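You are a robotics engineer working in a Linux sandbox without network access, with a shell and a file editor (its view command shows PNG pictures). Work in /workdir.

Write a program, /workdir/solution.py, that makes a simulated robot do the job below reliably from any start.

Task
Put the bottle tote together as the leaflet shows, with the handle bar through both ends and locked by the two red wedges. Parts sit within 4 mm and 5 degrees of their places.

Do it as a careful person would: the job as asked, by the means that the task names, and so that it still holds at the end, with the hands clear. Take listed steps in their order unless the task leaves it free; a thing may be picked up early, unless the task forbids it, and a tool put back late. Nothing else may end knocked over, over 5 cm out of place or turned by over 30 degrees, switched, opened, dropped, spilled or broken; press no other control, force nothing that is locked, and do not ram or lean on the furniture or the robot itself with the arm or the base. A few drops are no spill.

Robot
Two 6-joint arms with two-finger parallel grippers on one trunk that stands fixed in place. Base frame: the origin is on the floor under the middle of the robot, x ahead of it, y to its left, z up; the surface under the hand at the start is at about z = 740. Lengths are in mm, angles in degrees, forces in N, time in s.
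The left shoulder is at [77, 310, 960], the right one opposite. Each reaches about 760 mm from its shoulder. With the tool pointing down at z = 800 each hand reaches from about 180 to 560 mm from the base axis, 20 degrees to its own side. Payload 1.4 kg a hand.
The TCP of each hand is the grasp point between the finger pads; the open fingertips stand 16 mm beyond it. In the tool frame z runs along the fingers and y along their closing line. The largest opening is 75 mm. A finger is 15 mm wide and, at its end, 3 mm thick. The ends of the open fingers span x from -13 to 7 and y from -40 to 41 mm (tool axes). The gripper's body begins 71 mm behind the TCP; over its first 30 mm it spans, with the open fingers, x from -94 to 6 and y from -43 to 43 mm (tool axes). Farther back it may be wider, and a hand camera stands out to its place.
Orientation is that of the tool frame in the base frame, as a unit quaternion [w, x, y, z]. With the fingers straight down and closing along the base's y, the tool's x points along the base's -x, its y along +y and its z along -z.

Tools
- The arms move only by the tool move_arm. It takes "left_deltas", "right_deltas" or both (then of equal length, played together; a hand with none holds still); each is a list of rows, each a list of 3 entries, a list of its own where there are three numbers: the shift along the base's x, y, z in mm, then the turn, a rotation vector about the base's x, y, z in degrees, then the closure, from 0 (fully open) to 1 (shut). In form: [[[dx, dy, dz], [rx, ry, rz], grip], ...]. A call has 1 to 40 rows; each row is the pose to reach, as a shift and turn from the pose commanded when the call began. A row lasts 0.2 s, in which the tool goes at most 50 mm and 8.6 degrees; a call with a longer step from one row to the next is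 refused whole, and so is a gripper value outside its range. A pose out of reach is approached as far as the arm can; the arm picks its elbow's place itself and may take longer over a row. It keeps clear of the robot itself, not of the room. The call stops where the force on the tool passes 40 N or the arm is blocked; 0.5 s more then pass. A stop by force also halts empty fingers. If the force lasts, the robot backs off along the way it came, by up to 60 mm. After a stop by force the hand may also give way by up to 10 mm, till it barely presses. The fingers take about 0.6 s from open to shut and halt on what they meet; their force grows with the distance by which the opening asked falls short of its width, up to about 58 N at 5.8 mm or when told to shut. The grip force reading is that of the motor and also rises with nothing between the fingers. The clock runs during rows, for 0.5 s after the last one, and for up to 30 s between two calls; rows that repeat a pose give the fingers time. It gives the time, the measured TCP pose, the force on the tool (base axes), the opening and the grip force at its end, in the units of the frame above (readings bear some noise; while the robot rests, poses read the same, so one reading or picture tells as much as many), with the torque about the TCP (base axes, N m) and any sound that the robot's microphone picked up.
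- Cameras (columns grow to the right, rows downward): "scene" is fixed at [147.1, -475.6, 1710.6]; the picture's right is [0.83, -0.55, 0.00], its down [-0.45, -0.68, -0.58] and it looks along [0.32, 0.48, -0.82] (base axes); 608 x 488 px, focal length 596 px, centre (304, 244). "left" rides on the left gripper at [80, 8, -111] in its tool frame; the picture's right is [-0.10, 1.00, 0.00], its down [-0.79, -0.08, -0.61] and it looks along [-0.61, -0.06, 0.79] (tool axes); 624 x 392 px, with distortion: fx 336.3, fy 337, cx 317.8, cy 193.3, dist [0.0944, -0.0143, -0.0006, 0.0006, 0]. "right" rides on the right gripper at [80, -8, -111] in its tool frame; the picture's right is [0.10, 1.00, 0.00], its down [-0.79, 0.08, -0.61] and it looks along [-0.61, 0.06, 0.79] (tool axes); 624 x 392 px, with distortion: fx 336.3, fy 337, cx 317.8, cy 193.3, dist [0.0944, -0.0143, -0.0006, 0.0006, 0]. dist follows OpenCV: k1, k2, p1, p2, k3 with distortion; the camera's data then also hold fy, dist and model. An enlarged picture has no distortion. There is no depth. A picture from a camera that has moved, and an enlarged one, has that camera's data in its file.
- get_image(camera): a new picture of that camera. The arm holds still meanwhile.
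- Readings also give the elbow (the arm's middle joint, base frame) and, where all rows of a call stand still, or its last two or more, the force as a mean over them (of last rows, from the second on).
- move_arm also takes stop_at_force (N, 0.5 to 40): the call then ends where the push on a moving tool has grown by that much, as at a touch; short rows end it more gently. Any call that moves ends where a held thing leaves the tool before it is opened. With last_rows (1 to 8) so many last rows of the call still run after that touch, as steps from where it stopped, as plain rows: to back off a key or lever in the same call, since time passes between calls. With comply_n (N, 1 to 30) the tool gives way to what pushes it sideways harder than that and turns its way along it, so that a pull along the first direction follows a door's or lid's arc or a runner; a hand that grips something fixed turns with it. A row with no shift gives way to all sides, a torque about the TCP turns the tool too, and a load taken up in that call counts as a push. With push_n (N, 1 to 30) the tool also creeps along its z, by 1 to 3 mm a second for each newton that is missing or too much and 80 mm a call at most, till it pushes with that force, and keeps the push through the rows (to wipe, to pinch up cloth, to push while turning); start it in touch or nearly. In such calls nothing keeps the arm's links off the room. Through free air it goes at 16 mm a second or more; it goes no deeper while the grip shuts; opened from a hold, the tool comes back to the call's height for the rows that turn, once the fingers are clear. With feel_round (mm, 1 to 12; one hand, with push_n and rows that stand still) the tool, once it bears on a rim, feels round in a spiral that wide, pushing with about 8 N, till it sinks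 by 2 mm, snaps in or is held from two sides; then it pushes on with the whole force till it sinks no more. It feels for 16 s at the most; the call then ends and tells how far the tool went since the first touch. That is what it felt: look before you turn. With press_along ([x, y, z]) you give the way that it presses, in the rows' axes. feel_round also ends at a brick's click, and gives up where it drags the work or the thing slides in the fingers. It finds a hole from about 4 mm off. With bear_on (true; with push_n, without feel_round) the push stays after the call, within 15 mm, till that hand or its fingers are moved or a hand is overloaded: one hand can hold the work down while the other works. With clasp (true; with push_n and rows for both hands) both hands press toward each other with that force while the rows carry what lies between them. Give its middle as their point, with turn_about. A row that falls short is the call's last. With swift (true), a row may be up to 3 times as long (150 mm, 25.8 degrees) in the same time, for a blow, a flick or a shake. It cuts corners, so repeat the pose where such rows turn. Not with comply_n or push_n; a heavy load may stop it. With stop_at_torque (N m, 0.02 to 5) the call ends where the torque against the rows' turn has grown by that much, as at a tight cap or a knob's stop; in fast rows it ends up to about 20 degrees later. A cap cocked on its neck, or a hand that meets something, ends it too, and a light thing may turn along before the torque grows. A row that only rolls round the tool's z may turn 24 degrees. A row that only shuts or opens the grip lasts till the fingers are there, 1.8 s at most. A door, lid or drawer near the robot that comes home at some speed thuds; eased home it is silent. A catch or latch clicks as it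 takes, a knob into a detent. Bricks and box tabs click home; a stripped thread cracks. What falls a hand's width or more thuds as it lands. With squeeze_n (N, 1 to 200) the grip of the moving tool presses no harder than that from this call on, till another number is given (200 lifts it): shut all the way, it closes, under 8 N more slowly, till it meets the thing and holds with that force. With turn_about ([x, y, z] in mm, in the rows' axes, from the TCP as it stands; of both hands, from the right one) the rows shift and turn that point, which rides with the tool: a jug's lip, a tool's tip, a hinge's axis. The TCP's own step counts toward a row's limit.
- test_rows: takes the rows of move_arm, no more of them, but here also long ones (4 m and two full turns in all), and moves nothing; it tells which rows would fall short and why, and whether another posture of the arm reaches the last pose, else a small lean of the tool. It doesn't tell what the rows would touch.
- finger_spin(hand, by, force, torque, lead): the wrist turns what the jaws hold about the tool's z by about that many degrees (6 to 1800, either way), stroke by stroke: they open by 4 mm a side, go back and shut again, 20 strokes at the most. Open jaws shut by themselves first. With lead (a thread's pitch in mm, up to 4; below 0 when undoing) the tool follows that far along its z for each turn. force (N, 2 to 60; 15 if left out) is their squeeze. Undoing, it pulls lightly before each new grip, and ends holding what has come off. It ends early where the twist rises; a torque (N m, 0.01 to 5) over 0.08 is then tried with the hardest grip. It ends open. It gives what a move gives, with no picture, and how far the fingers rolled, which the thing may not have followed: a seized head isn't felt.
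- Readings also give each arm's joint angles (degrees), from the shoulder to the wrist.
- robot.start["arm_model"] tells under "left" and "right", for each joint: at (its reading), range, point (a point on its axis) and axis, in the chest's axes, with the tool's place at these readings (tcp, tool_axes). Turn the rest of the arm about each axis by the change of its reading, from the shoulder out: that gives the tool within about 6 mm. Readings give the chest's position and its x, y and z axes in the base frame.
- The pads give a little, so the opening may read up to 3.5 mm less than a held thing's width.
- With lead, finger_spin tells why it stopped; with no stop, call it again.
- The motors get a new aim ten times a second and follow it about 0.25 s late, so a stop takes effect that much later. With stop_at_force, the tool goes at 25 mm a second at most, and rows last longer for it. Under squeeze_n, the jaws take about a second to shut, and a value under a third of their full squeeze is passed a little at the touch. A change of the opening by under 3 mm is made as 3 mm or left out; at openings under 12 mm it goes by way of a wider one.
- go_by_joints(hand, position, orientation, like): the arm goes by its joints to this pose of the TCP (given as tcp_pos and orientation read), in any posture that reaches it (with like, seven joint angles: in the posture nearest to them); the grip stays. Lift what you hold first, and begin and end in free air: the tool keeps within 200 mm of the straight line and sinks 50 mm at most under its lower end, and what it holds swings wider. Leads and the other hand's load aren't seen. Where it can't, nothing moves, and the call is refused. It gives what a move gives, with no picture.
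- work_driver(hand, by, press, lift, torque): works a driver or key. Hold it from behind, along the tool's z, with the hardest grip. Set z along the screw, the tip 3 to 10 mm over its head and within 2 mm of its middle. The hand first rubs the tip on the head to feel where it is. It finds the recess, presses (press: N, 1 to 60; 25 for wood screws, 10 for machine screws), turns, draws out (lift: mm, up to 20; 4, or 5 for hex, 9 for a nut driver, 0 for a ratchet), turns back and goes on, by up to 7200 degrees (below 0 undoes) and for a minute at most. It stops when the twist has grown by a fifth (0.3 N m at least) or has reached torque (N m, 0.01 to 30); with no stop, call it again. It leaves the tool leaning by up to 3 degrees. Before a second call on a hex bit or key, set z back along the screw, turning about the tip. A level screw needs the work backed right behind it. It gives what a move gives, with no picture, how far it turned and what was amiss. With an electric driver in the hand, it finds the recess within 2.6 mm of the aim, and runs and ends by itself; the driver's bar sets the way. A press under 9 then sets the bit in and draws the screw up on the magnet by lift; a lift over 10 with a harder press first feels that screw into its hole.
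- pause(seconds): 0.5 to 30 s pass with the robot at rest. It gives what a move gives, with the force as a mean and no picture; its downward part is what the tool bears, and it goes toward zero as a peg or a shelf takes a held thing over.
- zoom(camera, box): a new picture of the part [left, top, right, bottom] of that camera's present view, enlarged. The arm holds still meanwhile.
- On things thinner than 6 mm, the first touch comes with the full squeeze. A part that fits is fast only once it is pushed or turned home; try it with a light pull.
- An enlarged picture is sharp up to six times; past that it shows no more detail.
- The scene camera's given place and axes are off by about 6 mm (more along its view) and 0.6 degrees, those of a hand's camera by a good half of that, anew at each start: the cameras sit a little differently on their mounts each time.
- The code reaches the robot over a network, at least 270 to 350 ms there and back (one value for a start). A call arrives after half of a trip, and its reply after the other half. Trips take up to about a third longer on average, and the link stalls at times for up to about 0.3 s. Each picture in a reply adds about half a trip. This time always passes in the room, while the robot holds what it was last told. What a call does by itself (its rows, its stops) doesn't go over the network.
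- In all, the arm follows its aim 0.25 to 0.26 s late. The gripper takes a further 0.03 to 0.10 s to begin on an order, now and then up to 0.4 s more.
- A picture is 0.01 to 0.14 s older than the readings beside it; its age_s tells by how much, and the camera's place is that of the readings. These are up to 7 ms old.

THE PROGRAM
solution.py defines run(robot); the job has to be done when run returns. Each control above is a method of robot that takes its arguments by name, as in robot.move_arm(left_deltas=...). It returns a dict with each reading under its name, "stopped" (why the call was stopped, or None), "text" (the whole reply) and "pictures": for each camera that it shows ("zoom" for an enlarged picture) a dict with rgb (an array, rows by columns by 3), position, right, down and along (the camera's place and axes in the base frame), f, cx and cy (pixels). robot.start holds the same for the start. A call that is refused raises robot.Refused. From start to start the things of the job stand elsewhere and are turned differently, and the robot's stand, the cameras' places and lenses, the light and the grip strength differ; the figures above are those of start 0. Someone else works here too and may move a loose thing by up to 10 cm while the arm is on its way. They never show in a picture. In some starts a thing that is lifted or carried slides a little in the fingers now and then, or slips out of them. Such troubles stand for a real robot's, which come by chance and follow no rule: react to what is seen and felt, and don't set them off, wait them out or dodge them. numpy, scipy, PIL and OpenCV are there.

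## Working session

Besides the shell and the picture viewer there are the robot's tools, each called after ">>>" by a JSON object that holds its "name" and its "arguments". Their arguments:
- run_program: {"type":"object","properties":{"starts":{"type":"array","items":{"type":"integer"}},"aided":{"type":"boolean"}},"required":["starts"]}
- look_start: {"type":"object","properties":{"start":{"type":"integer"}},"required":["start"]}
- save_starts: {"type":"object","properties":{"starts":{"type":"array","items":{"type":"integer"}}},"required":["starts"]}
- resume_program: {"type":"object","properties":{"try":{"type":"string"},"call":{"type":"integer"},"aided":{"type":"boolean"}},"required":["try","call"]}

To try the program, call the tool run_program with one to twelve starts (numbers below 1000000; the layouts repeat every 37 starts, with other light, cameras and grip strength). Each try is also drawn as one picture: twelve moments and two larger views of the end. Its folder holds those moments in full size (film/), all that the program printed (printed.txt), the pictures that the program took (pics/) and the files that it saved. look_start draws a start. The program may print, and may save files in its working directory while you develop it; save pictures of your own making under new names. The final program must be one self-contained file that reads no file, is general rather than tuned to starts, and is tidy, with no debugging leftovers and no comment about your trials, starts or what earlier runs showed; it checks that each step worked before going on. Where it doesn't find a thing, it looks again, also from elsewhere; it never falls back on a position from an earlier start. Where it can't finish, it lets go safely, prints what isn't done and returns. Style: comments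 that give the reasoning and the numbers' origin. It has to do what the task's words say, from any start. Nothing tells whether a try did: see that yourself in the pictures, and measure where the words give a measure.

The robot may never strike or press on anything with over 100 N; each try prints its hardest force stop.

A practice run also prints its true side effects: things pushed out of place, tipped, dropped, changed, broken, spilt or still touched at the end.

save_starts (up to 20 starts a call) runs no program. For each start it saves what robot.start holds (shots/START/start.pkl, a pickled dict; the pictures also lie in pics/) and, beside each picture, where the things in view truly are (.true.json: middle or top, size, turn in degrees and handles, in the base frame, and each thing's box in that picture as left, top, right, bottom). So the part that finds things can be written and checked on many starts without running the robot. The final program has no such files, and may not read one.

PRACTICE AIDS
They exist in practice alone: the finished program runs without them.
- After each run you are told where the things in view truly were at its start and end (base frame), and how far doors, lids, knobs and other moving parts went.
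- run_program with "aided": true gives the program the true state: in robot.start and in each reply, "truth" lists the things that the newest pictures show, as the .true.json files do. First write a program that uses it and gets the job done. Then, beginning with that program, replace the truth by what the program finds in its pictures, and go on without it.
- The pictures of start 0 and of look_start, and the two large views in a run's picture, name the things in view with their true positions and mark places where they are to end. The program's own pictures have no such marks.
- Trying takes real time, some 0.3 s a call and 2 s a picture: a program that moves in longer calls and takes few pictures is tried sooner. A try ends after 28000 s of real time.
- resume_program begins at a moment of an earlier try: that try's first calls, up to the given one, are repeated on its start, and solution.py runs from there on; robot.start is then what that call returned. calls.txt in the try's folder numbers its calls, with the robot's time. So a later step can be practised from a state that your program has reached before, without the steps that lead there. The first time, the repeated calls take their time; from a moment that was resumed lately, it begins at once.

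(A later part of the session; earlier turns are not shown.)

View /tmp/m0.png

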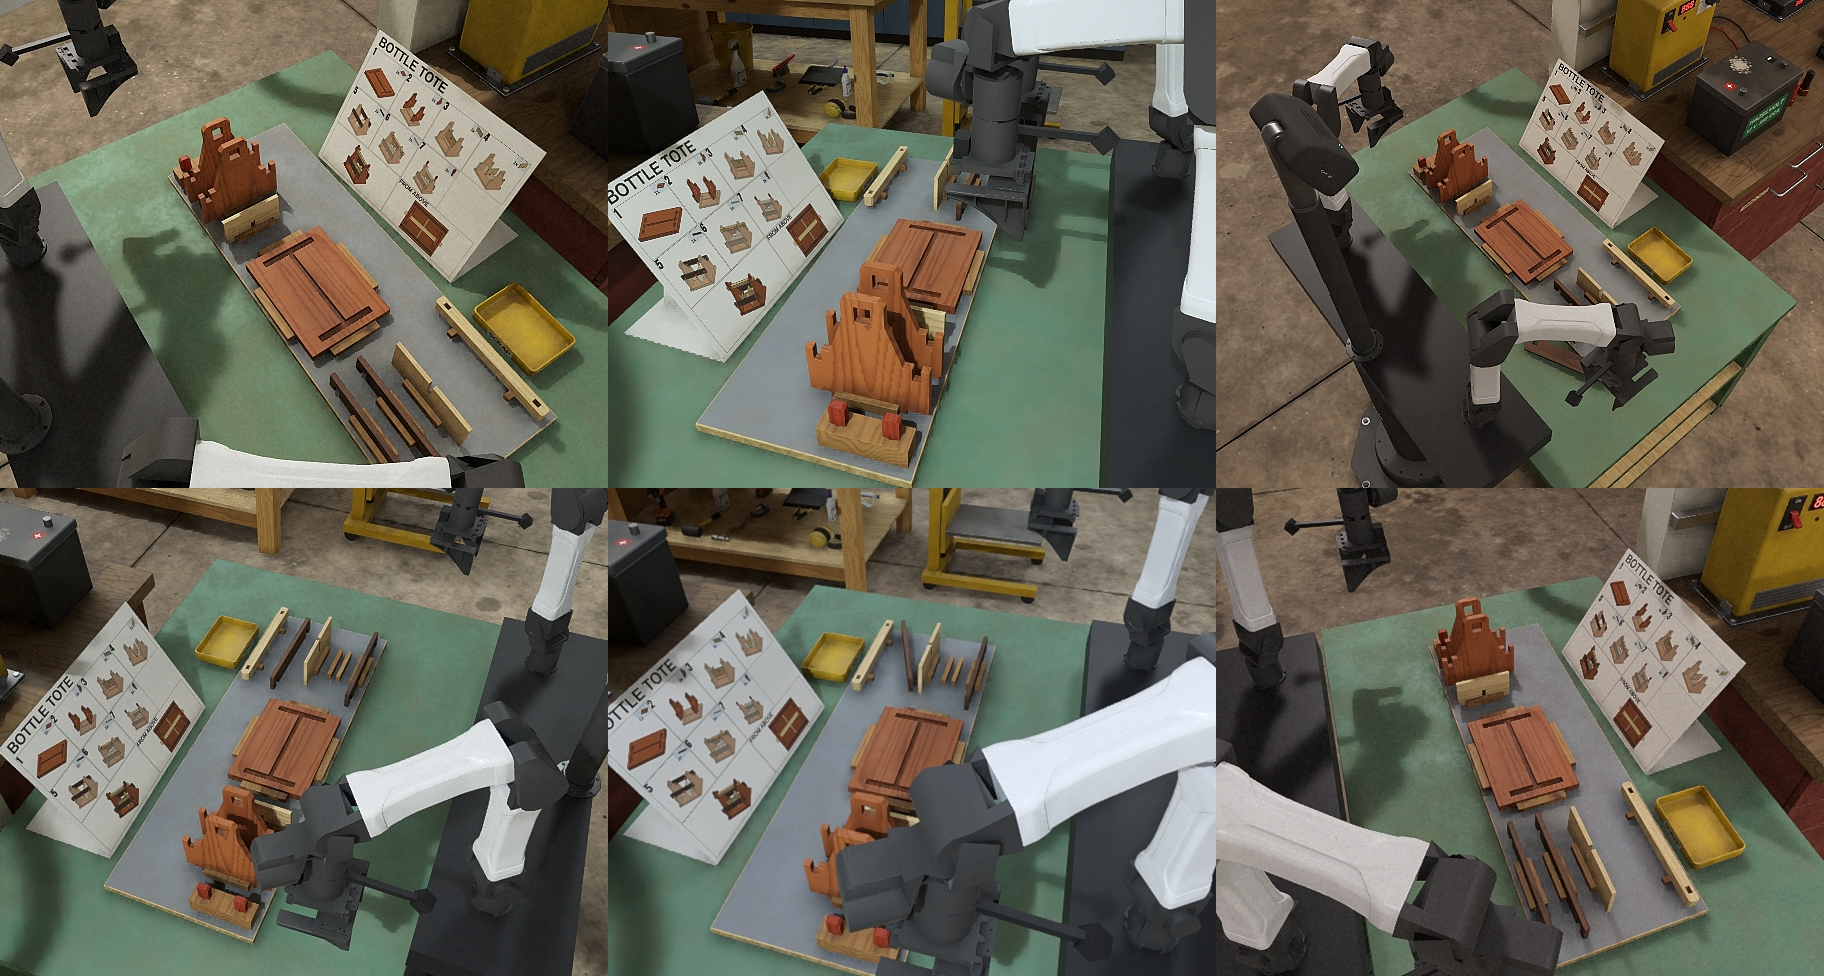

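View /tmp/m1.png

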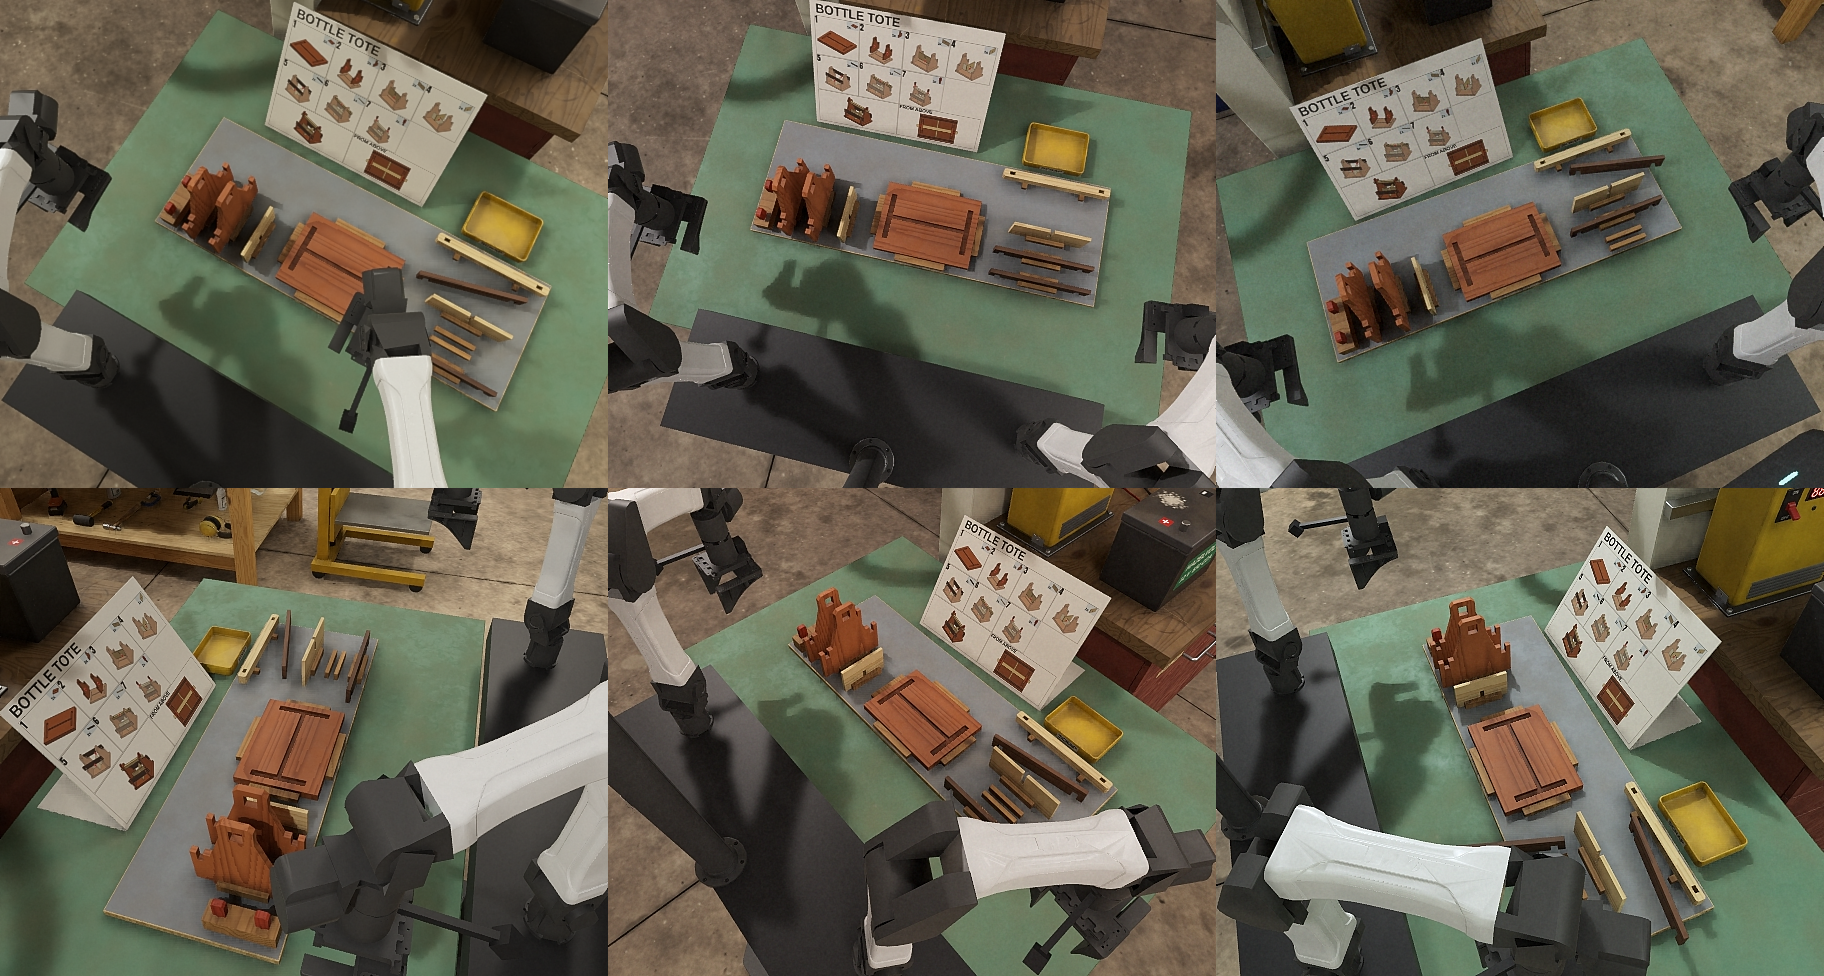

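View /tmp/m2.png

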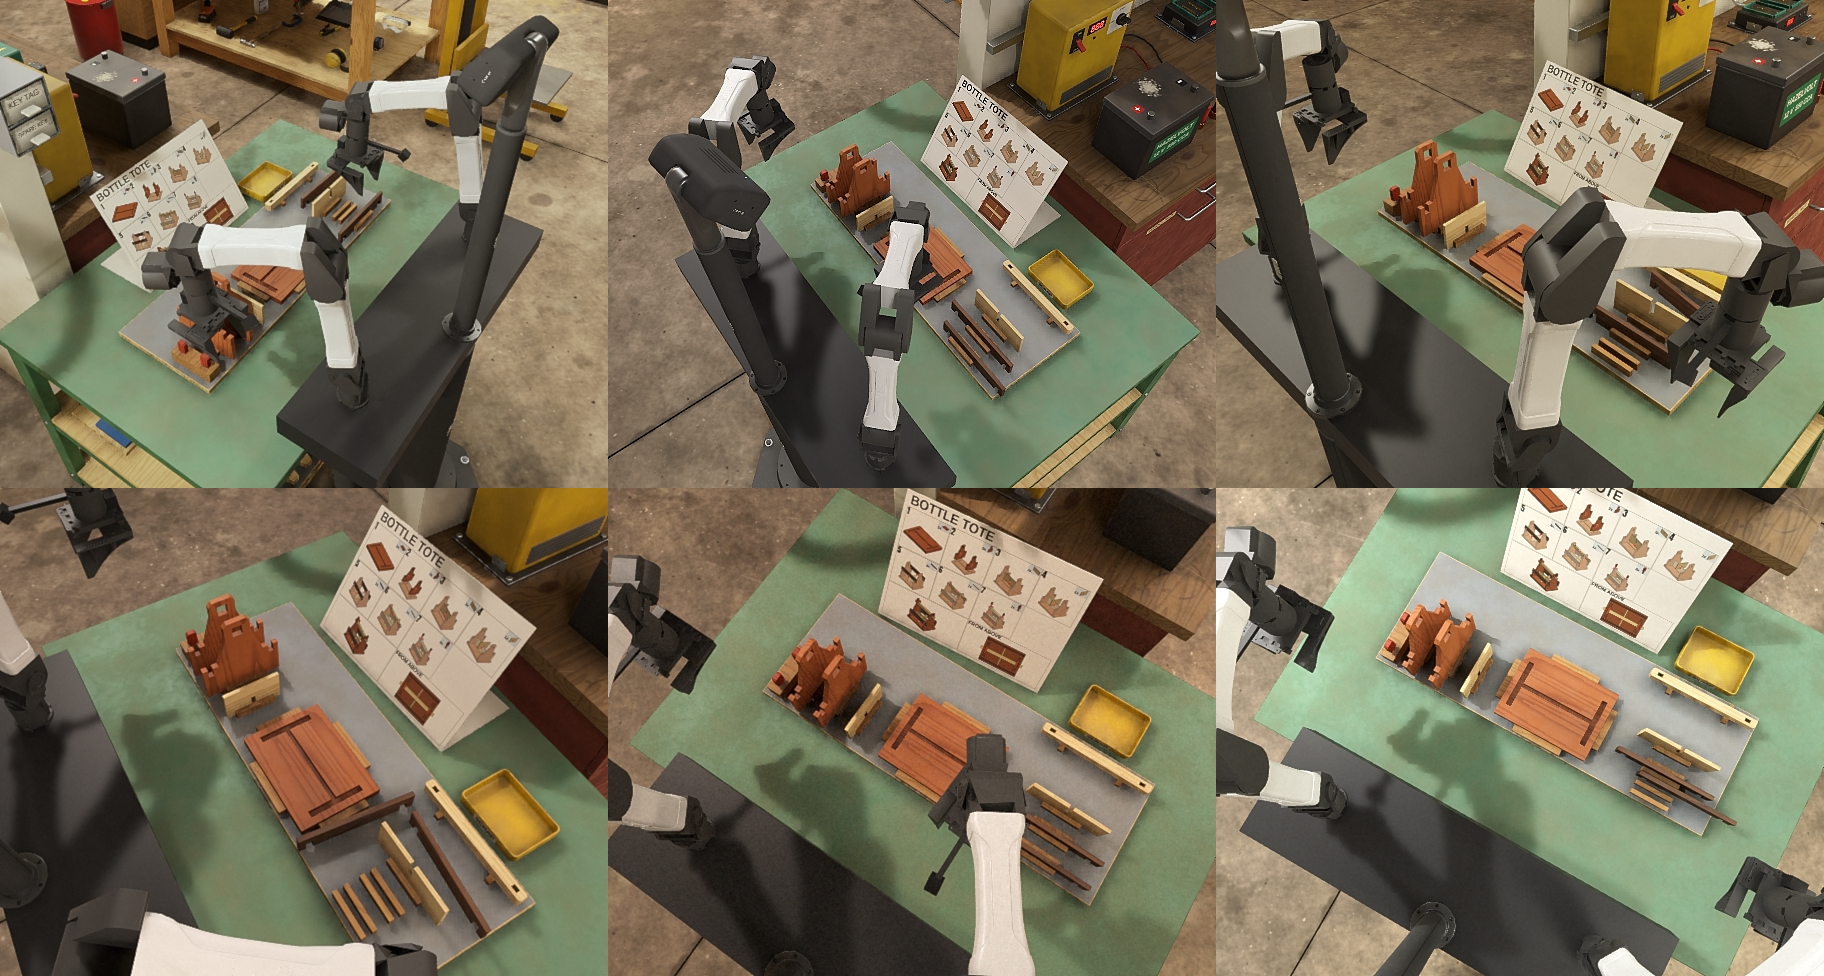

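```bash
mkdir -p /workdir/dev; cd /workdir; cat > dev/kin.py <<'EOF'
import numpy as np
from scipy.spatial.transform import Rotation as Rot
def T(R=None,p=None):
    M=np.eye(4)
    if R is not None: M[:3,:3]=R
    if p is not None: M[:3,3]=p
    return M
def rv(v): return Rot.from_rotvec(np.radians(v)).as_matrix()
DOWN=np.diag([-1.,1,-1])
class Kin:
    def __init__(s,start,side):
        m=start['arm_model'][side]; k=[0,1,3,4,5,6]
        s.k=k
        s.at=np.array(m['at'])[k]; s.rng=np.array(m['range'])[k]
        s.pt=np.array(m['point'])[k]+start['chest position']; s.ax=np.array(m['axis'])[k]
        s.ax/=np.linalg.norm(s.ax,axis=1)[:,None]
        s.T0=T(Rot.from_matrix(np.array(m['tool_axes']).T).as_matrix(),np.array(m['tcp'])+start['chest position'])
    def chain(s,q):
        M=np.eye(4); P=[];A=[]
        for i in range(6):
            P.append(M[:3,:3]@s.pt[i]+M[:3,3]); A.append(M[:3,:3]@s.ax[i])
            R=rv(s.ax[i]*(q[i]-s.at[i])); M=M@T(R,s.pt[i]-R@s.pt[i])
        return M@s.T0,np.array(P),np.array(A)
    def fk(s,q): return s.chain(q)[0]
    def ik(s,X,q0=None,n=60):
        q=np.array(s.at if q0 is None else q0,float)
        for _ in range(n):
            M,P,A=s.chain(q)
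            e=np.r_[X[:3,3]-M[:3,3],200*Rot.from_matrix(X[:3,:3]@M[:3,:3].T).as_rotvec()]
            if np.abs(e).max()<0.02: break
            J=np.vstack([np.cross(A,M[:3,3]-P).T,200*A.T])
            d=np.degrees(np.linalg.solve(J.T@J+25*np.eye(6),J.T@e))
            d*=min(1,20/np.abs(d).max())
            q=np.clip(q+d,s.rng[:,0],s.rng[:,1])
        return q,np.linalg.norm(e)
EOF
cat > solution.py <<'EOF'
import pickle,time,numpy as np
from scipy.spatial.transform import Rotation as Rot
DOWN=np.diag([-1.,1,-1])
def rv(v): return Rot.from_rotvec(np.radians(v)).as_matrix()
def run(robot):
    log=[]
    st=dict(robot.start)
    def pose(s):
        q=st[s+'_orientation']; return np.array(st[s+'_tcp_pos']),Rot.from_quat([q[1],q[2],q[3],q[0]]).as_matrix()
    def go(s,p,R,g=0,**kw):
        p0,R0=pose(s); d=np.array(p)-p0; w=np.degrees(Rot.from_matrix(R@R0.T).as_rotvec())
        n=int(max(np.linalg.norm(d)/30,np.linalg.norm(w)/7))+1
        rows=[[list(d*(i+1)/n),list(w*(i+1)/n),g] for i in range(n)]
        t=time.time()
        r=robot.move_arm(**{s+'_deltas':rows},**kw)
        st.update(r)
        print('move',s,np.round(p),n,'real',round(time.time()-t,2),list(r['pictures']) , 'err',np.round(pose(s)[0]-p,1),np.round(np.degrees(Rot.from_matrix(pose(s)[1]@R.T).as_rotvec()),2))
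        log.append(r)
        return r
    r=go('left',[400,200,1020],DOWN)
    print(r['text']); print(r.keys())
    for c in ('left','scene'):
        t=time.time(); r=robot.get_image(camera=c); print(r.keys(),r['text'],time.time()-t); log.append(r)
    r=go('right',[400,-200,950],DOWN)
    t=time.time(); r=robot.get_image(camera='right'); print(r['text'],time.time()-t); log.append(r)
    t=time.time(); r=robot.zoom(camera='right',box=[200,50,420,188]); print(r.keys(),r['text'],time.time()-t,{k:v for k,v in r['pictures']['zoom'].items() if k!='rgb'},r['pictures']['zoom']['rgb'].shape); log.append(r)
    t=time.time(); r=robot.zoom(camera='right',box=[0,0,200,392]); print(r.keys(),r['text'],time.time()-t,{k:v for k,v in r['pictures']['zoom'].items() if k!='rgb'},r['pictures']['zoom']['rgb'].shape); log.append(r)
    t=time.time(); r=robot.pause(seconds=0.5); print(r.keys(),r['text'],time.time()-t)
    t=time.time(); r=robot.test_rows(right_deltas=[[[300,0,0],[0,0,0],0]]); print(r,time.time()-t)
    # small steps: friction
    for ax in range(3):
        for sg in (1,1,1,1,-1,-1,-1,-1,-1,-1,1,1):
            d=np.zeros(3); d[ax]=sg*2
            p0,R0=pose('right'); t=time.time()
            r=robot.move_arm(right_deltas=[[list(d),[0,0,0],0]]); st.update(r)
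            print(d,np.round(pose('right')[0]-p0,1),np.round(np.degrees(Rot.from_matrix(pose('right')[1]@R0.T).as_rotvec()),2),r['right_force'],r['clock'],round(time.time()-t,2))
    pickle.dump(log,open('log.pkl','wb'))
EOF
```

```text
(no output)
```

>>> {"name": "run_program", "arguments": {"starts": [0]}}

```text
start 0: the program ran to its end; ended at 48 s after 45 calls; force stops 0; side effects: none; picture: runs/003_start0/film.png
truly, at the start (base frame, mm): tote end middle [460.0, 320.0, 849.0], turned 0.0 degrees; tote end middle [460.0, 255.0, 849.0], turned 0.0 degrees; long divider middle [505.0, -280.0, 793.0], turned -90.0 degrees; short divider middle [450.0, 190.0, 789.0], turned 0.0 degrees; side rail middle [395.0, -280.0, 775.0], turned -90.0 degrees; side rail middle [450.0, -280.0, 775.0], turned -90.0 degrees; handle bar middle [640.0, -280.0, 778.0], turned -90.0 degrees; tusk wedge middle [405.0, 385.0, 790.0], turned 0.0 degrees; tusk wedge middle [475.0, 385.0, 790.0], turned 0.0 degrees
truly, at the end (base frame, mm): tote end middle [460.0, 320.0, 849.0], turned 0.0 degrees; tote end middle [460.0, 255.0, 849.0], turned 0.0 degrees; long divider middle [505.0, -280.0, 793.0], turned -90.0 degrees; short divider middle [450.0, 190.0, 789.0], turned 0.0 degrees; side rail middle [395.0, -280.0, 775.0], turned -90.0 degrees; side rail middle [450.0, -280.0, 775.0], turned -90.0 degrees; handle bar middle [640.0, -280.0, 778.0], turned -90.0 degrees; tusk wedge middle [405.0, 385.0, 790.0], turned 0.0 degrees; tusk wedge middle [475.0, 385.0, 790.0], turned 0.0 degrees; tote floor middle [475.0, 0.0, 764.0], turned -90.0 degrees; tote board middle [520.0, 0.0, 764.0], turned -90.0 degrees; yellow scrap pan middle [740.0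, -270.0, 754.0], turned -90.0 degrees
4, 0.0, -0.3] 12.1 0.61
[2. 0. 0.] [ 2.4 -0.4 -0.5] [ 0.    0.11 -0.11] [-0.7, -0.1, 0.2] 13.2 0.61
[2. 0. 0.] [ 2.   0.3 -0.4] [0. 0. 0.] [-1.6, 0.1, 0.4] 14.2 0.59
[-2.  0.  0.] [-1.2  0.6 -1.1] [0.   0.23 0.11] [1.3, 0.3, 0.4] 15.2 0.6
[-2.  0.  0.] [-3.  -0.8 -0.8] [-0.11  0.46  0.  ] [0.7, -0.1, -0.7] 16.3 0.85
[-2.  0.  0.] [-1.5 -0.4 -0.5] [0. 0. 0.] [0.6, 0.8, 1.7] 17.4 0.63
[-2.  0.  0.] [-2.4 -0.2  0.1] [0. 0. 0.] [-1.2, -1.1, -0.4] 18.5 0.72
[-2.  0.  0.] [-1.4 -0.4  0.1] [-0.   -0.11 -0.  ] [2.2, 0.4, 0.1] 19.6 0.65
[-2.  0.  0.] [-1.9  0.1  0.6] [0. 0. 0.] [1.0, -0.3, 0.1] 20.7 0.67
[2. 0. 0.] [0.9 0.  0.4] [-0.   -0.11 -0.  ] [-0.8, 0.8, -0.8] 21.7 0.81
[2. 0. 0.] [2.5 0.6 1.8] [ 0.11 -0.46 -0.  ] [-1.4, -0.3, 0.5] 22.7 0.61
[0. 2. 0.] [0.7 1.2 0. ] [0. 0. 0.] [-0.2, 0.7, -0.7] 23.8 0.61
[0. 2. 0.] [-0.5  2.1  0. ] [-0.   -0.    0.11] [-1.0, -1.2, 0.4] 24.8 0.6
[0. 2. 0.] [-0.5  2.4 -0.3] [0. 0. 0.] [-2.5, -0.7, -1.4] 25.9 0.62
[0. 2. 0.] [0.9 1.7 0.1] [0. 0. 0.] [-0.9, -0.7, 0.3] 26.9 0.84
[ 0. -2.  0.] [ 0.2 -0.6  0.3] [ 0.11 -0.11  0.  ] [0.6, -0.2, 0.9] 28.0 0.62
[ 0. -2.  0.] [ 0.  -1.4 -0.7] [-0.11  0.23 -0.11] [0.8, -0.3, -1.0] 29.1 0.66
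[ 0. -2.  0.] [-0.4 -1.6 -0.5] [0.   0.11 0.  ] [-0.6, -0.3, 0.2] 30.1 0.62
[ 0. -2.  0.] [-0.7 -2.  -1.1] [-0.11  0.34  0.  ] [-1.3, 0.7, -1.0] 31.2 0.67
[ 0. -2.  0.] [ 0.5 -1.8 -0.3] [0. 0. 0.] [1.0, 0.5, -0.3] 32.3 0.89
[ 0. -2.  0.] [ 0.1 -2.1  0.5] [-0.   -0.11 -0.  ] [3.4, 1.7, 0.7] 33.3 0.56
[0. 2. 0.] [-1.   1.7 -0.1] [0.   0.11 0.11] [-1.4, 0.7, -0.4] 34.3 0.57
[0. 2. 0.] [0.4 0.5 0.5] [ 0.   -0.11  0.  ] [1.1, -0.7, -1.1] 35.4 0.57
[0. 0. 2.] [0.9 0.  1.6] [ 0.   -0.11  0.  ] [-0.5, -0.5, 0.2] 36.4 0.57
[0. 0. 2.] [-0.8 -0.4  0.9] [0.   0.23 0.  ] [-0.7, 0.1, -0.7] 37.4 0.9
[0. 0. 2.] [1.  0.4 4.1] [ 0.11 -0.34 -0.  ] [0.2, -0.1, -0.2] 38.5 0.66
[0. 0. 2.] [-0.8 -0.3  0.8] [-0.11  0.23  0.  ] [-2.4, -0.4, -0.3] 39.6 0.68
[ 0.  0. -2.] [0.6 0.2 0.2] [ 0.11 -0.23 -0.  ] [1.7, 0.3, 1.1] 40.6 0.64
[ 0.  0. -2.] [-1.  -0.1 -3.7] [-0.11  0.23  0.  ] [2.1, -0.8, -0.3] 41.6 0.59
[ 0.  0. -2.] [ 0.6  0.1 -1. ] [ 0.   -0.11  0.  ] [-0.3, -0.4, -0.2] 42.6 0.78
[ 0.  0. -2.] [ 0.2  0.5 -2.5] [0. 0. 0.] [1.3, -1.1, 0.5] 43.7 0.58
[ 0.  0. -2.] [-1.2 -0.7 -2.6] [0.   0.23 0.  ] [0.3, 0.3, 0.6] 44.7 0.62
[ 0.  0. -2.] [ 0.7  0.3 -1.4] [ 0.   -0.11  0.  ] [0.7, 0.1, 0.1] 45.7 0.61
[0. 0. 2.] [-0.3 -0.1  1.2] [0. 0. 0.] [1.0, 0.1, 0.1] 46.8 0.56
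[0. 0. 2.] [0.3 0.  1.2] [0. 0. 0.] [0.1, -0.1, 0.1] 47.8 0.78
```

```bash
cd /workdir; d=$(ls -d runs/* | tail -1); ls $d $d/pics; cat $d/printed.txt
```

```text
runs/003_start0:
calls.txt
film
film.png
log.pkl
pics
printed.txt
solution.py

runs/003_start0/pics:
000_left.json
000_left.png
000_right.json
000_right.png
000_scene.json
000_scene.png
002_left.json
002_left.png
003_scene.json
003_scene.png
005_right.json
005_right.png
006_zoom.json
006_zoom.png
007_zoom.json
007_zoom.png
move left [ 400  200 1020] 10 real 1.52 [] err [-18.4  33.3  -5.3] [ 0.   -0.46  0.  ]
clock: 2.5
left_tcp_pos: [381.6, 233.3, 1014.7]
left_orientation: [0.004, 0.0, 1.0, 0.0]
left_force: [-1.6, 0.4, -0.7]
left_torque: [-0.04, 0.0, -0.03]
left_opening: 74.9
left_grasp_force: 0.0
left_joint angles: [10.3, 22.9, 0.0, 68.9, 87.7, 90.1, 10.3]
left_elbow: [181.1, 278.2, 1203.1]
left hand out of reach, approached as far as the arm can: row 9 (row 9: joint 4 at its end (1 is at the shoulder); short by 11.0 mm and 0.0 degrees)
right_tcp_pos: [255.0, -473.6, 1012.7]
right_orientation: [0.0, 0.0, 1.0, -0.008]
right_force: [0.2, -0.5, -0.3]
right_torque: [0.03, -0.01, 0.01]
right_opening: 74.9
right_grasp_force: 0.0
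right_joint angles: [-35.6, 4.9, 0.0, 92.0, 82.5, 90.7, -35.6]
right_elbow: [95.1, -325.0, 1223.1]
left joints allow a turn about the tool's z of: [130.0, -110.0]
chest position: [-0.1, -0.1, 960.1]
chest axes: [[1.0, 0.0, 0.0], [0.0, 1.0, 0.0], [0.0, 0.0, 1.0]]
dict_keys(['stopped', 'text', 'clock', 'left_tcp_pos', 'left_orientation', 'left_force', 'left_torque', 'left_opening', 'left_grasp_force', 'left_joint angles', 'left_elbow', 'left hand out of reach, approached as far as the arm can', 'right_tcp_pos', 'right_orientation', 'right_force', 'right_torque', 'right_opening', 'right_grasp_force', 'right_joint angles', 'right_elbow', "left joints allow a turn about the tool's z of", 'chest position', 'chest axes', 'pictures'])
dict_keys(['stopped', 'text', 'taken', 'pictures']) taken 1.0163323879241943
dict_keys(['stopped', 'text', 'taken', 'pictures']) taken 0.6904010772705078
move right [ 400 -200  950] 11 real 1.9 [] err [-0.1 -0.3  0.4] [ 0.11 -0.23 -0.11]
taken 0.8391616344451904
dict_keys(['stopped', 'text', '2.86 times; it has an f, cx and cy of its own', 'pictures']) 2.86 times; it has an f, cx and cy of its own 0.7568697929382324 {'position': array([ 318.6, -209.1, 1062.4]), 'right': array([-0.0955,  0.9954,  0.0013]), 'down': array([0.7842, 0.0744, 0.6162]), 'along': array([ 0.6132,  0.0598, -0.7876]), 'f': 963.2, 'cx': 333.7, 'cy': 402.9, 'age_s': 0.03} (388, 624, 3)
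dict_keys(['stopped', 'text', '1.03 times; it has an f, cx and cy of its own', 'pictures']) 1.03 times; it has an f, cx and cy of its own 0.7483057975769043 {'position': array([ 318.6, -209. , 1062.4]), 'right': array([-0.0955,  0.9954,  0.0013]), 'down': array([0.7842, 0.0745, 0.6162]), 'along': array([ 0.6132,  0.0598, -0.7876]), 'f': 346.4, 'cx': 321.7, 'cy': 191.3, 'age_s': 0.017} (388, 624, 3)
dict_keys(['stopped', 'text', 'clock', 'left_tcp_pos', 'left_orientation', 'left_force', 'left_mean force', 'left_torque', 'left_opening', 'left_grasp_force', 'left_joint angles', 'left_elbow', 'right_tcp_pos', 'right_orientation', 'right_force', 'right_mean force', 'right_torque', 'right_opening', 'right_grasp_force', 'right_joint angles', 'right_elbow', 'chest position', 'chest axes', 'pictures']) clock: 9.6
left_tcp_pos: [382.0, 233.5, 1014.8]
left_orientation: [0.005, 0.0, 1.0, -0.001]
left_force: [-1.0, 0.1, -0.6]
left_mean force: [-0.43, 0.01, -0.09]
left_torque: [-0.04, 0.0, -0.02]
left_opening: 74.9
left_grasp_force: 0.0
left_joint angles: [10.3, 22.9, 0.0, 68.9, 87.6, 90.1, 10.3]
left_elbow: [181.1, 278.2, 1203.1]
right_tcp_pos: [400.4, -200.3, 950.7]
right_orientation: [0.003, 0.001, 1.0, 0.001]
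right_force: [-0.2, -0.5, -0.5]
right_mean force: [-0.63, -0.31, -0.17]
right_torque: [-0.04, -0.02, 0.03]
right_opening: 74.9
right_grasp_force: 0.0
right_joint angles: [14.5, 27.9, 0.0, 76.3, 75.5, 89.9, 14.6]
right_elbow: [199.1, -263.9, 1193.0]
chest position: [-0.1, -0.1, 960.1]
chest axes: [[1.0, 0.0, 0.0], [0.0, 1.0, 0.0], [0.0, 0.0, 1.0]] 0.855865478515625
{'stopped': None, 'text': 'right hand would fall short: row 1 (row 1: joint 4 at its end (1 is at the shoulder); short by 232.0 mm and 0.0 degrees; no clear posture reaches the last pose from here)', 'right hand would fall short': 'row 1 (row 1: joint 4 at its end (1 is at the shoulder); short by 232.0 mm and 0.0 degrees; no clear posture reaches the last pose from here)', 'pictures': {}} 0.42946505546569824
[2. 0. 0.] [ 2.  -0.1  0. ] [0. 0. 0.] [-0.7, -0.3, -0.5] 11.0 0.63
[2. 0. 0.] [1.5 0.5 1. ] [-0.   -0.11 -0.  ] [-0.4, 0.0, -0.3] 12.1 0.61
[2. 0. 0.] [ 2.4 -0.4 -0.5] [ 0.    0.11 -0.11] [-0.7, -0.1, 0.2] 13.2 0.61
[2. 0. 0.] [ 2.   0.3 -0.4] [0. 0. 0.] [-1.6, 0.1, 0.4] 14.2 0.59
[-2.  0.  0.] [-1.2  0.6 -1.1] [0.   0.23 0.11] [1.3, 0.3, 0.4] 15.2 0.6
[-2.  0.  0.] [-3.  -0.8 -0.8] [-0.11  0.46  0.  ] [0.7, -0.1, -0.7] 16.3 0.85
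[-2.  0.  0.] [-1.5 -0.4 -0.5] [0. 0. 0.] [0.6, 0.8, 1.7] 17.4 0.63
[-2.  0.  0.] [-2.4 -0.2  0.1] [0. 0. 0.] [-1.2, -1.1, -0.4] 18.5 0.72
[-2.  0.  0.] [-1.4 -0.4  0.1] [-0.   -0.11 -0.  ] [2.2, 0.4, 0.1] 19.6 0.65
[-2.  0.  0.] [-1.9  0.1  0.6] [0. 0. 0.] [1.0, -0.3, 0.1] 20.7 0.67
[2. 0. 0.] [0.9 0.  0.4] [-0.   -0.11 -0.  ] [-0.8, 0.8, -0.8] 21.7 0.81
[2. 0. 0.] [2.5 0.6 1.8] [ 0.11 -0.46 -0.  ] [-1.4, -0.3, 0.5] 22.7 0.61
[0. 2. 0.] [0.7 1.2 0. ] [0. 0. 0.] [-0.2, 0.7, -0.7] 23.8 0.61
[0. 2. 0.] [-0.5  2.1  0. ] [-0.   -0.    0.11] [-1.0, -1.2, 0.4] 24.8 0.6
[0. 2. 0.] [-0.5  2.4 -0.3] [0. 0. 0.] [-2.5, -0.7, -1.4] 25.9 0.62
[0. 2. 0.] [0.9 1.7 0.1] [0. 0. 0.] [-0.9, -0.7, 0.3] 26.9 0.84
[ 0. -2.  0.] [ 0.2 -0.6  0.3] [ 0.11 -0.11  0.  ] [0.6, -0.2, 0.9] 28.0 0.62
[ 0. -2.  0.] [ 0.  -1.4 -0.7] [-0.11  0.23 -0.11] [0.8, -0.3, -1.0] 29.1 0.66
[ 0. -2.  0.] [-0.4 -1.6 -0.5] [0.   0.11 0.  ] [-0.6, -0.3, 0.2] 30.1 0.62
[ 0. -2.  0.] [-0.7 -2.  -1.1] [-0.11  0.34  0.  ] [-1.3, 0.7, -1.0] 31.2 0.67
[ 0. -2.  0.] [ 0.5 -1.8 -0.3] [0. 0. 0.] [1.0, 0.5, -0.3] 32.3 0.89
[ 0. -2.  0.] [ 0.1 -2.1  0.5] [-0.   -0.11 -0.  ] [3.4, 1.7, 0.7] 33.3 0.56
[0. 2. 0.] [-1.   1.7 -0.1] [0.   0.11 0.11] [-1.4, 0.7, -0.4] 34.3 0.57
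[0. 2. 0.] [0.4 0.5 0.5] [ 0.   -0.11  0.  ] [1.1, -0.7, -1.1] 35.4 0.57
[0. 0. 2.] [0.9 0.  1.6] [ 0.   -0.11  0.  ] [-0.5, -0.5, 0.2] 36.4 0.57
[0. 0. 2.] [-0.8 -0.4  0.9] [0.   0.23 0.  ] [-0.7, 0.1, -0.7] 37.4 0.9
[0. 0. 2.] [1.  0.4 4.1] [ 0.11 -0.34 -0.  ] [0.2, -0.1, -0.2] 38.5 0.66
[0. 0. 2.] [-0.8 -0.3  0.8] [-0.11  0.23  0.  ] [-2.4, -0.4, -0.3] 39.6 0.68
[ 0.  0. -2.] [0.6 0.2 0.2] [ 0.11 -0.23 -0.  ] [1.7, 0.3, 1.1] 40.6 0.64
[ 0.  0. -2.] [-1.  -0.1 -3.7] [-0.11  0.23  0.  ] [2.1, -0.8, -0.3] 41.6 0.59
[ 0.  0. -2.] [ 0.6  0.1 -1. ] [ 0.   -0.11  0.  ] [-0.3, -0.4, -0.2] 42.6 0.78
[ 0.  0. -2.] [ 0.2  0.5 -2.5] [0. 0. 0.] [1.3, -1.1, 0.5] 43.7 0.58
[ 0.  0. -2.] [-1.2 -0.7 -2.6] [0.   0.23 0.  ] [0.3, 0.3, 0.6] 44.7 0.62
[ 0.  0. -2.] [ 0.7  0.3 -1.4] [ 0.   -0.11  0.  ] [0.7, 0.1, 0.1] 45.7 0.61
[0. 0. 2.] [-0.3 -0.1  1.2] [0. 0. 0.] [1.0, 0.1, 0.1] 46.8 0.56
[0. 0. 2.] [0.3 0.  1.2] [0. 0. 0.] [0.1, -0.1, 0.1] 47.8 0.78
```

```bash
cd /workdir; cat > solution.py <<'EOF'
import pickle,time,numpy as np
def run(robot):
    P=robot.start['pictures']['scene']; out=[P]
    tr={t['name']:t for t in robot.start['truth']}
    o=np.array(tr['handle bar']['centre'])-[640,-280,778]
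    def z(p,k=6):
        d=np.array(p)+o-P['position']; zz=d@P['along']
        u=P['cx']+P['f']*(d@P['right'])/zz; v=P['cy']+P['f']*(d@P['down'])/zz
        w,h=304/k,244/k
        u=np.clip(u,w,608-w); v=np.clip(v,h,488-h)
        r=robot.zoom(camera='scene',box=[int(u-w),int(v-h),int(u+w),int(v+h)])
        out.append(r['pictures']['zoom'])
    for p,k in [((475,0,773),3.5),((475,90,773),6),((475,-90,773),6),((460,290,900),6),((460,290,840),4),((440,385,790),6),((450,190,790),6),((505,-280,793),5),((420,-220,775),6),((420,-340,775),6),((640,-200,778),6),((640,-360,778),6),((520,-280,778),3),((480,290,778),3),((760,130,900),2)]:
        z(p,k)
    pickle.dump((o,out),open('log.pkl','wb'))
EOF
```

```text
(no output)
```

>>> {"name": "run_program", "arguments": {"starts": [0,1,7,5,3,17], "aided": true}}

```text
start 0: the program ran to its end; ended at 7 s after 15 calls; force stops 0; side effects: none; picture: runs/004_start0/film.png
truly, at the start (base frame, mm): tote end middle [460.0, 320.0, 849.0], turned 0.0 degrees; tote end middle [460.0, 255.0, 849.0], turned 0.0 degrees; long divider middle [505.0, -280.0, 793.0], turned -90.0 degrees; short divider middle [450.0, 190.0, 789.0], turned 0.0 degrees; side rail middle [395.0, -280.0, 775.0], turned -90.0 degrees; side rail middle [450.0, -280.0, 775.0], turned -90.0 degrees; handle bar middle [640.0, -280.0, 778.0], turned -90.0 degrees; tusk wedge middle [405.0, 385.0, 790.0], turned 0.0 degrees; tusk wedge middle [475.0, 385.0, 790.0], turned 0.0 degrees
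truly, at the end (base frame, mm): tote end middle [460.0, 320.0, 849.0], turned 0.0 degrees; tote end middle [460.0, 255.0, 849.0], turned 0.0 degrees; long divider middle [505.0, -280.0, 793.0], turned -90.0 degrees; short divider middle [450.0, 190.0, 789.0], turned 0.0 degrees; side rail middle [395.0, -280.0, 775.0], turned -90.0 degrees; side rail middle [450.0, -280.0, 775.0], turned -90.0 degrees; handle bar middle [640.0, -280.0, 778.0], turned -90.0 degrees; tusk wedge middle [405.0, 385.0, 790.0], turned 0.0 degrees; tusk wedge middle [475.0, 385.0, 790.0], turned 0.0 degrees

start 1: the program ran to its end; ended at 7 s after 15 calls; force stops 0; side effects: none; picture: runs/004_start1/film.png
truly, at the start (base frame, mm): tote end middle [460.0, 320.0, 849.0], turned 0.0 degrees; tote end middle [460.0, 255.0, 849.0], turned 0.0 degrees; long divider middle [505.0, -280.0, 793.0], turned -90.0 degrees; short divider middle [450.0, 190.0, 789.0], turned 0.0 degrees; side rail middle [337.0, -307.0, 745.0], turned 92.0 degrees; side rail middle [450.0, -280.0, 775.0], turned -90.0 degrees; handle bar middle [640.0, -280.0, 778.0], turned -90.0 degrees; tusk wedge middle [405.0, 385.0, 790.0], turned 0.0 degrees; tusk wedge middle [475.0, 385.0, 790.0], turned 0.0 degrees; tote floor middle [475.0, 0.0, 764.0], turned -90.0 degrees; tote board middle [520.0, 0.0, 764.0], turned -90.0 degrees
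truly, at the end (base frame, mm): tote end middle [460.0, 320.0, 849.0], turned 0.0 degrees; tote end middle [460.0, 255.0, 849.0], turned 0.0 degrees; long divider middle [505.0, -280.0, 793.0], turned -90.0 degrees; short divider middle [450.0, 190.0, 789.0], turned 0.0 degrees; side rail middle [337.0, -307.0, 745.0], turned 92.0 degrees; side rail middle [450.0, -280.0, 775.0], turned -90.0 degrees; handle bar middle [640.0, -280.0, 778.0], turned -90.0 degrees; tusk wedge middle [405.0, 385.0, 790.0], turned 0.0 degrees; tusk wedge middle [475.0, 385.0, 790.0], turned 0.0 degrees; tote floor middle [475.0, 0.0, 764.0], turned -90.0 degrees; tote board middle [520.0, 0.0, 764.0], turned -90.0 degrees

start 7: the program ran to its end; ended at 7 s after 15 calls; force stops 0; side effects: none; picture: runs/004_start7/film.png
truly, at the start (base frame, mm): tote end middle [460.0, 320.0, 849.0], turned 0.0 degrees; tote end middle [460.0, 255.0, 849.0], turned 0.0 degrees; long divider middle [505.0, -280.0, 793.0], turned -90.0 degrees; short divider middle [450.0, 190.0, 789.0], turned 0.0 degrees; side rail middle [395.0, -280.0, 775.0], turned -90.0 degrees; side rail middle [450.0, -280.0, 775.0], turned -90.0 degrees; handle bar middle [640.0, -280.0, 778.0], turned -90.0 degrees; tusk wedge middle [405.0, 385.0, 790.0], turned 0.0 degrees; tusk wedge middle [475.0, 385.0, 790.0], turned 0.0 degrees
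truly, at the end (base frame, mm): tote end middle [460.0, 320.0, 849.0], turned 0.0 degrees; tote end middle [460.0, 255.0, 849.0], turned 0.0 degrees; long divider middle [505.0, -280.0, 793.0], turned -90.0 degrees; short divider middle [450.0, 190.0, 789.0], turned 0.0 degrees; side rail middle [395.0, -280.0, 775.0], turned -90.0 degrees; side rail middle [450.0, -280.0, 775.0], turned -90.0 degrees; handle bar middle [640.0, -280.0, 778.0], turned -90.0 degrees; tusk wedge middle [405.0, 385.0, 790.0], turned 0.0 degrees; tusk wedge middle [475.0, 385.0, 790.0], turned 0.0 degrees

start 5: the program ran to its end; ended at 9 s after 15 calls; force stops 0; side effects: none; picture: runs/004_start5/film.png
truly, at the start (base frame, mm): tote end middle [510.0, 320.0, 849.0], turned 0.0 degrees; tote end middle [510.0, 255.0, 849.0], turned 0.0 degrees; long divider middle [555.0, -280.0, 793.0], turned -90.0 degrees; short divider middle [500.0, 190.0, 789.0], turned 0.0 degrees; side rail middle [445.0, -280.0, 775.0], turned -90.0 degrees; side rail middle [500.0, -280.0, 775.0], turned -90.0 degrees; handle bar middle [690.0, -280.0, 778.0], turned -90.0 degrees; tusk wedge middle [455.0, 385.0, 790.0], turned 0.0 degrees; tusk wedge middle [525.0, 385.0, 790.0], turned 0.0 degrees
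truly, at the end (base frame, mm): tote end middle [510.0, 320.0, 849.0], turned 0.0 degrees; tote end middle [510.0, 255.0, 849.0], turned 0.0 degrees; long divider middle [555.0, -280.0, 793.0], turned -90.0 degrees; short divider middle [500.0, 190.0, 789.0], turned 0.0 degrees; side rail middle [445.0, -280.0, 775.0], turned -90.0 degrees; side rail middle [500.0, -280.0, 775.0], turned -90.0 degrees; handle bar middle [690.0, -280.0, 778.0], turned -90.0 degrees; tusk wedge middle [455.0, 385.0, 790.0], turned 0.0 degrees; tusk wedge middle [525.0, 385.0, 790.0], turned 0.0 degrees

start 3: the program ran to its end; ended at 7 s after 15 calls; force stops 0; side effects: none; picture: runs/004_start3/film.png
truly, at the start (base frame, mm): tote end middle [510.0, 370.0, 849.0], turned 0.0 degrees; tote end middle [510.0, 305.0, 849.0], turned 0.0 degrees; long divider middle [555.0, -230.0, 793.0], turned -90.0 degrees; short divider middle [500.0, 240.0, 789.0], turned 0.0 degrees; side rail middle [445.0, -230.0, 775.0], turned -90.0 degrees; side rail middle [621.0, -221.0, 775.0], turned -91.0 degrees; handle bar middle [690.0, -230.0, 778.0], turned -90.0 degrees; tusk wedge middle [455.0, 435.0, 790.0], turned 0.0 degrees; tusk wedge middle [525.0, 435.0, 790.0], turned 0.0 degrees
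truly, at the end (base frame, mm): tote end middle [510.0, 370.0, 849.0], turned 0.0 degrees; tote end middle [510.0, 305.0, 849.0], turned 0.0 degrees; long divider middle [555.0, -230.0, 793.0], turned -90.0 degrees; short divider middle [500.0, 240.0, 789.0], turned 0.0 degrees; side rail middle [445.0, -230.0, 775.0], turned -90.0 degrees; side rail middle [621.0, -221.0, 775.0], turned -91.0 degrees; handle bar middle [690.0, -230.0, 778.0], turned -90.0 degrees; tusk wedge middle [455.0, 435.0, 790.0], turned 0.0 degrees; tusk wedge middle [525.0, 435.0, 790.0], turned 0.0 degrees

start 17: the program ran to its end; ended at 6 s after 15 calls; force stops 0; side effects: none; picture: runs/004_start17/film.png
truly, at the start (base frame, mm): tote end middle [460.0, 320.0, 849.0], turned 0.0 degrees; tote end middle [460.0, 255.0, 849.0], turned 0.0 degrees; long divider middle [505.0, -280.0, 793.0], turned -90.0 degrees; short divider middle [450.0, 190.0, 789.0], turned 0.0 degrees; side rail middle [425.0, -345.0, 775.0], turned -90.0 degrees; side rail middle [450.0, -280.0, 775.0], turned -90.0 degrees; handle bar middle [640.0, -280.0, 778.0], turned -90.0 degrees; tusk wedge middle [405.0, 385.0, 790.0], turned 0.0 degrees; tusk wedge middle [475.0, 385.0, 790.0], turned 0.0 degrees
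truly, at the end (base frame, mm): tote end middle [460.0, 320.0, 849.0], turned 0.0 degrees; tote end middle [460.0, 255.0, 849.0], turned 0.0 degrees; long divider middle [505.0, -280.0, 793.0], turned -90.0 degrees; short divider middle [450.0, 190.0, 789.0], turned 0.0 degrees; side rail middle [425.0, -345.0, 775.0], turned -90.0 degrees; side rail middle [450.0, -280.0, 775.0], turned -90.0 degrees; handle bar middle [640.0, -280.0, 778.0], turned -90.0 degrees; tusk wedge middle [405.0, 385.0, 790.0], turned 0.0 degrees; tusk wedge middle [475.0, 385.0, 790.0], turned 0.0 degrees
```

```bash
cd /workdir; ls runs
```

```text
002_start0
003_start0
004_start0
004_start1
004_start17
004_start3
004_start5
004_start7
```

```bash
cd /workdir; cat > dev/mont.py <<'EOF'
import sys,glob
from PIL import Image,ImageDraw
def mont(files,out,cols=3,scale=1.0):
    ims=[Image.open(f).convert('RGB') if isinstance(f,str) else Image.fromarray(f) for f in files]
    w=int(max(i.width for i in ims)*scale);h=int(max(i.height for i in ims)*scale)
    M=Image.new('RGB',(w*cols,h*((len(ims)+cols-1)//cols)))
    for k,im in enumerate(ims):
        if scale!=1: im=im.resize((int(im.width*scale),int(im.height*scale)),Image.LANCZOS)
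        if isinstance(files[k],str): ImageDraw.Draw(im).text((3,3),files[k].split('/')[-1],fill=(255,255,0))
        M.paste(im,(w*(k%cols),h*(k//cols)))
    M.save(out)
if __name__=='__main__':
    mont(sys.argv[4:],sys.argv[1],int(sys.argv[2]),float(sys.argv[3]))
EOF
python3 dev/mont.py /tmp/a.png 3 1 runs/004_start1/pics/00{2,4,5,6,7}_zoom.png runs/004_start5/pics/005_zoom.png
python3 dev/mont.py /tmp/b.png 3 1 runs/004_start7/pics/0{01,06,08,09,11,14}_zoom.png
```

```text
(no output)
```

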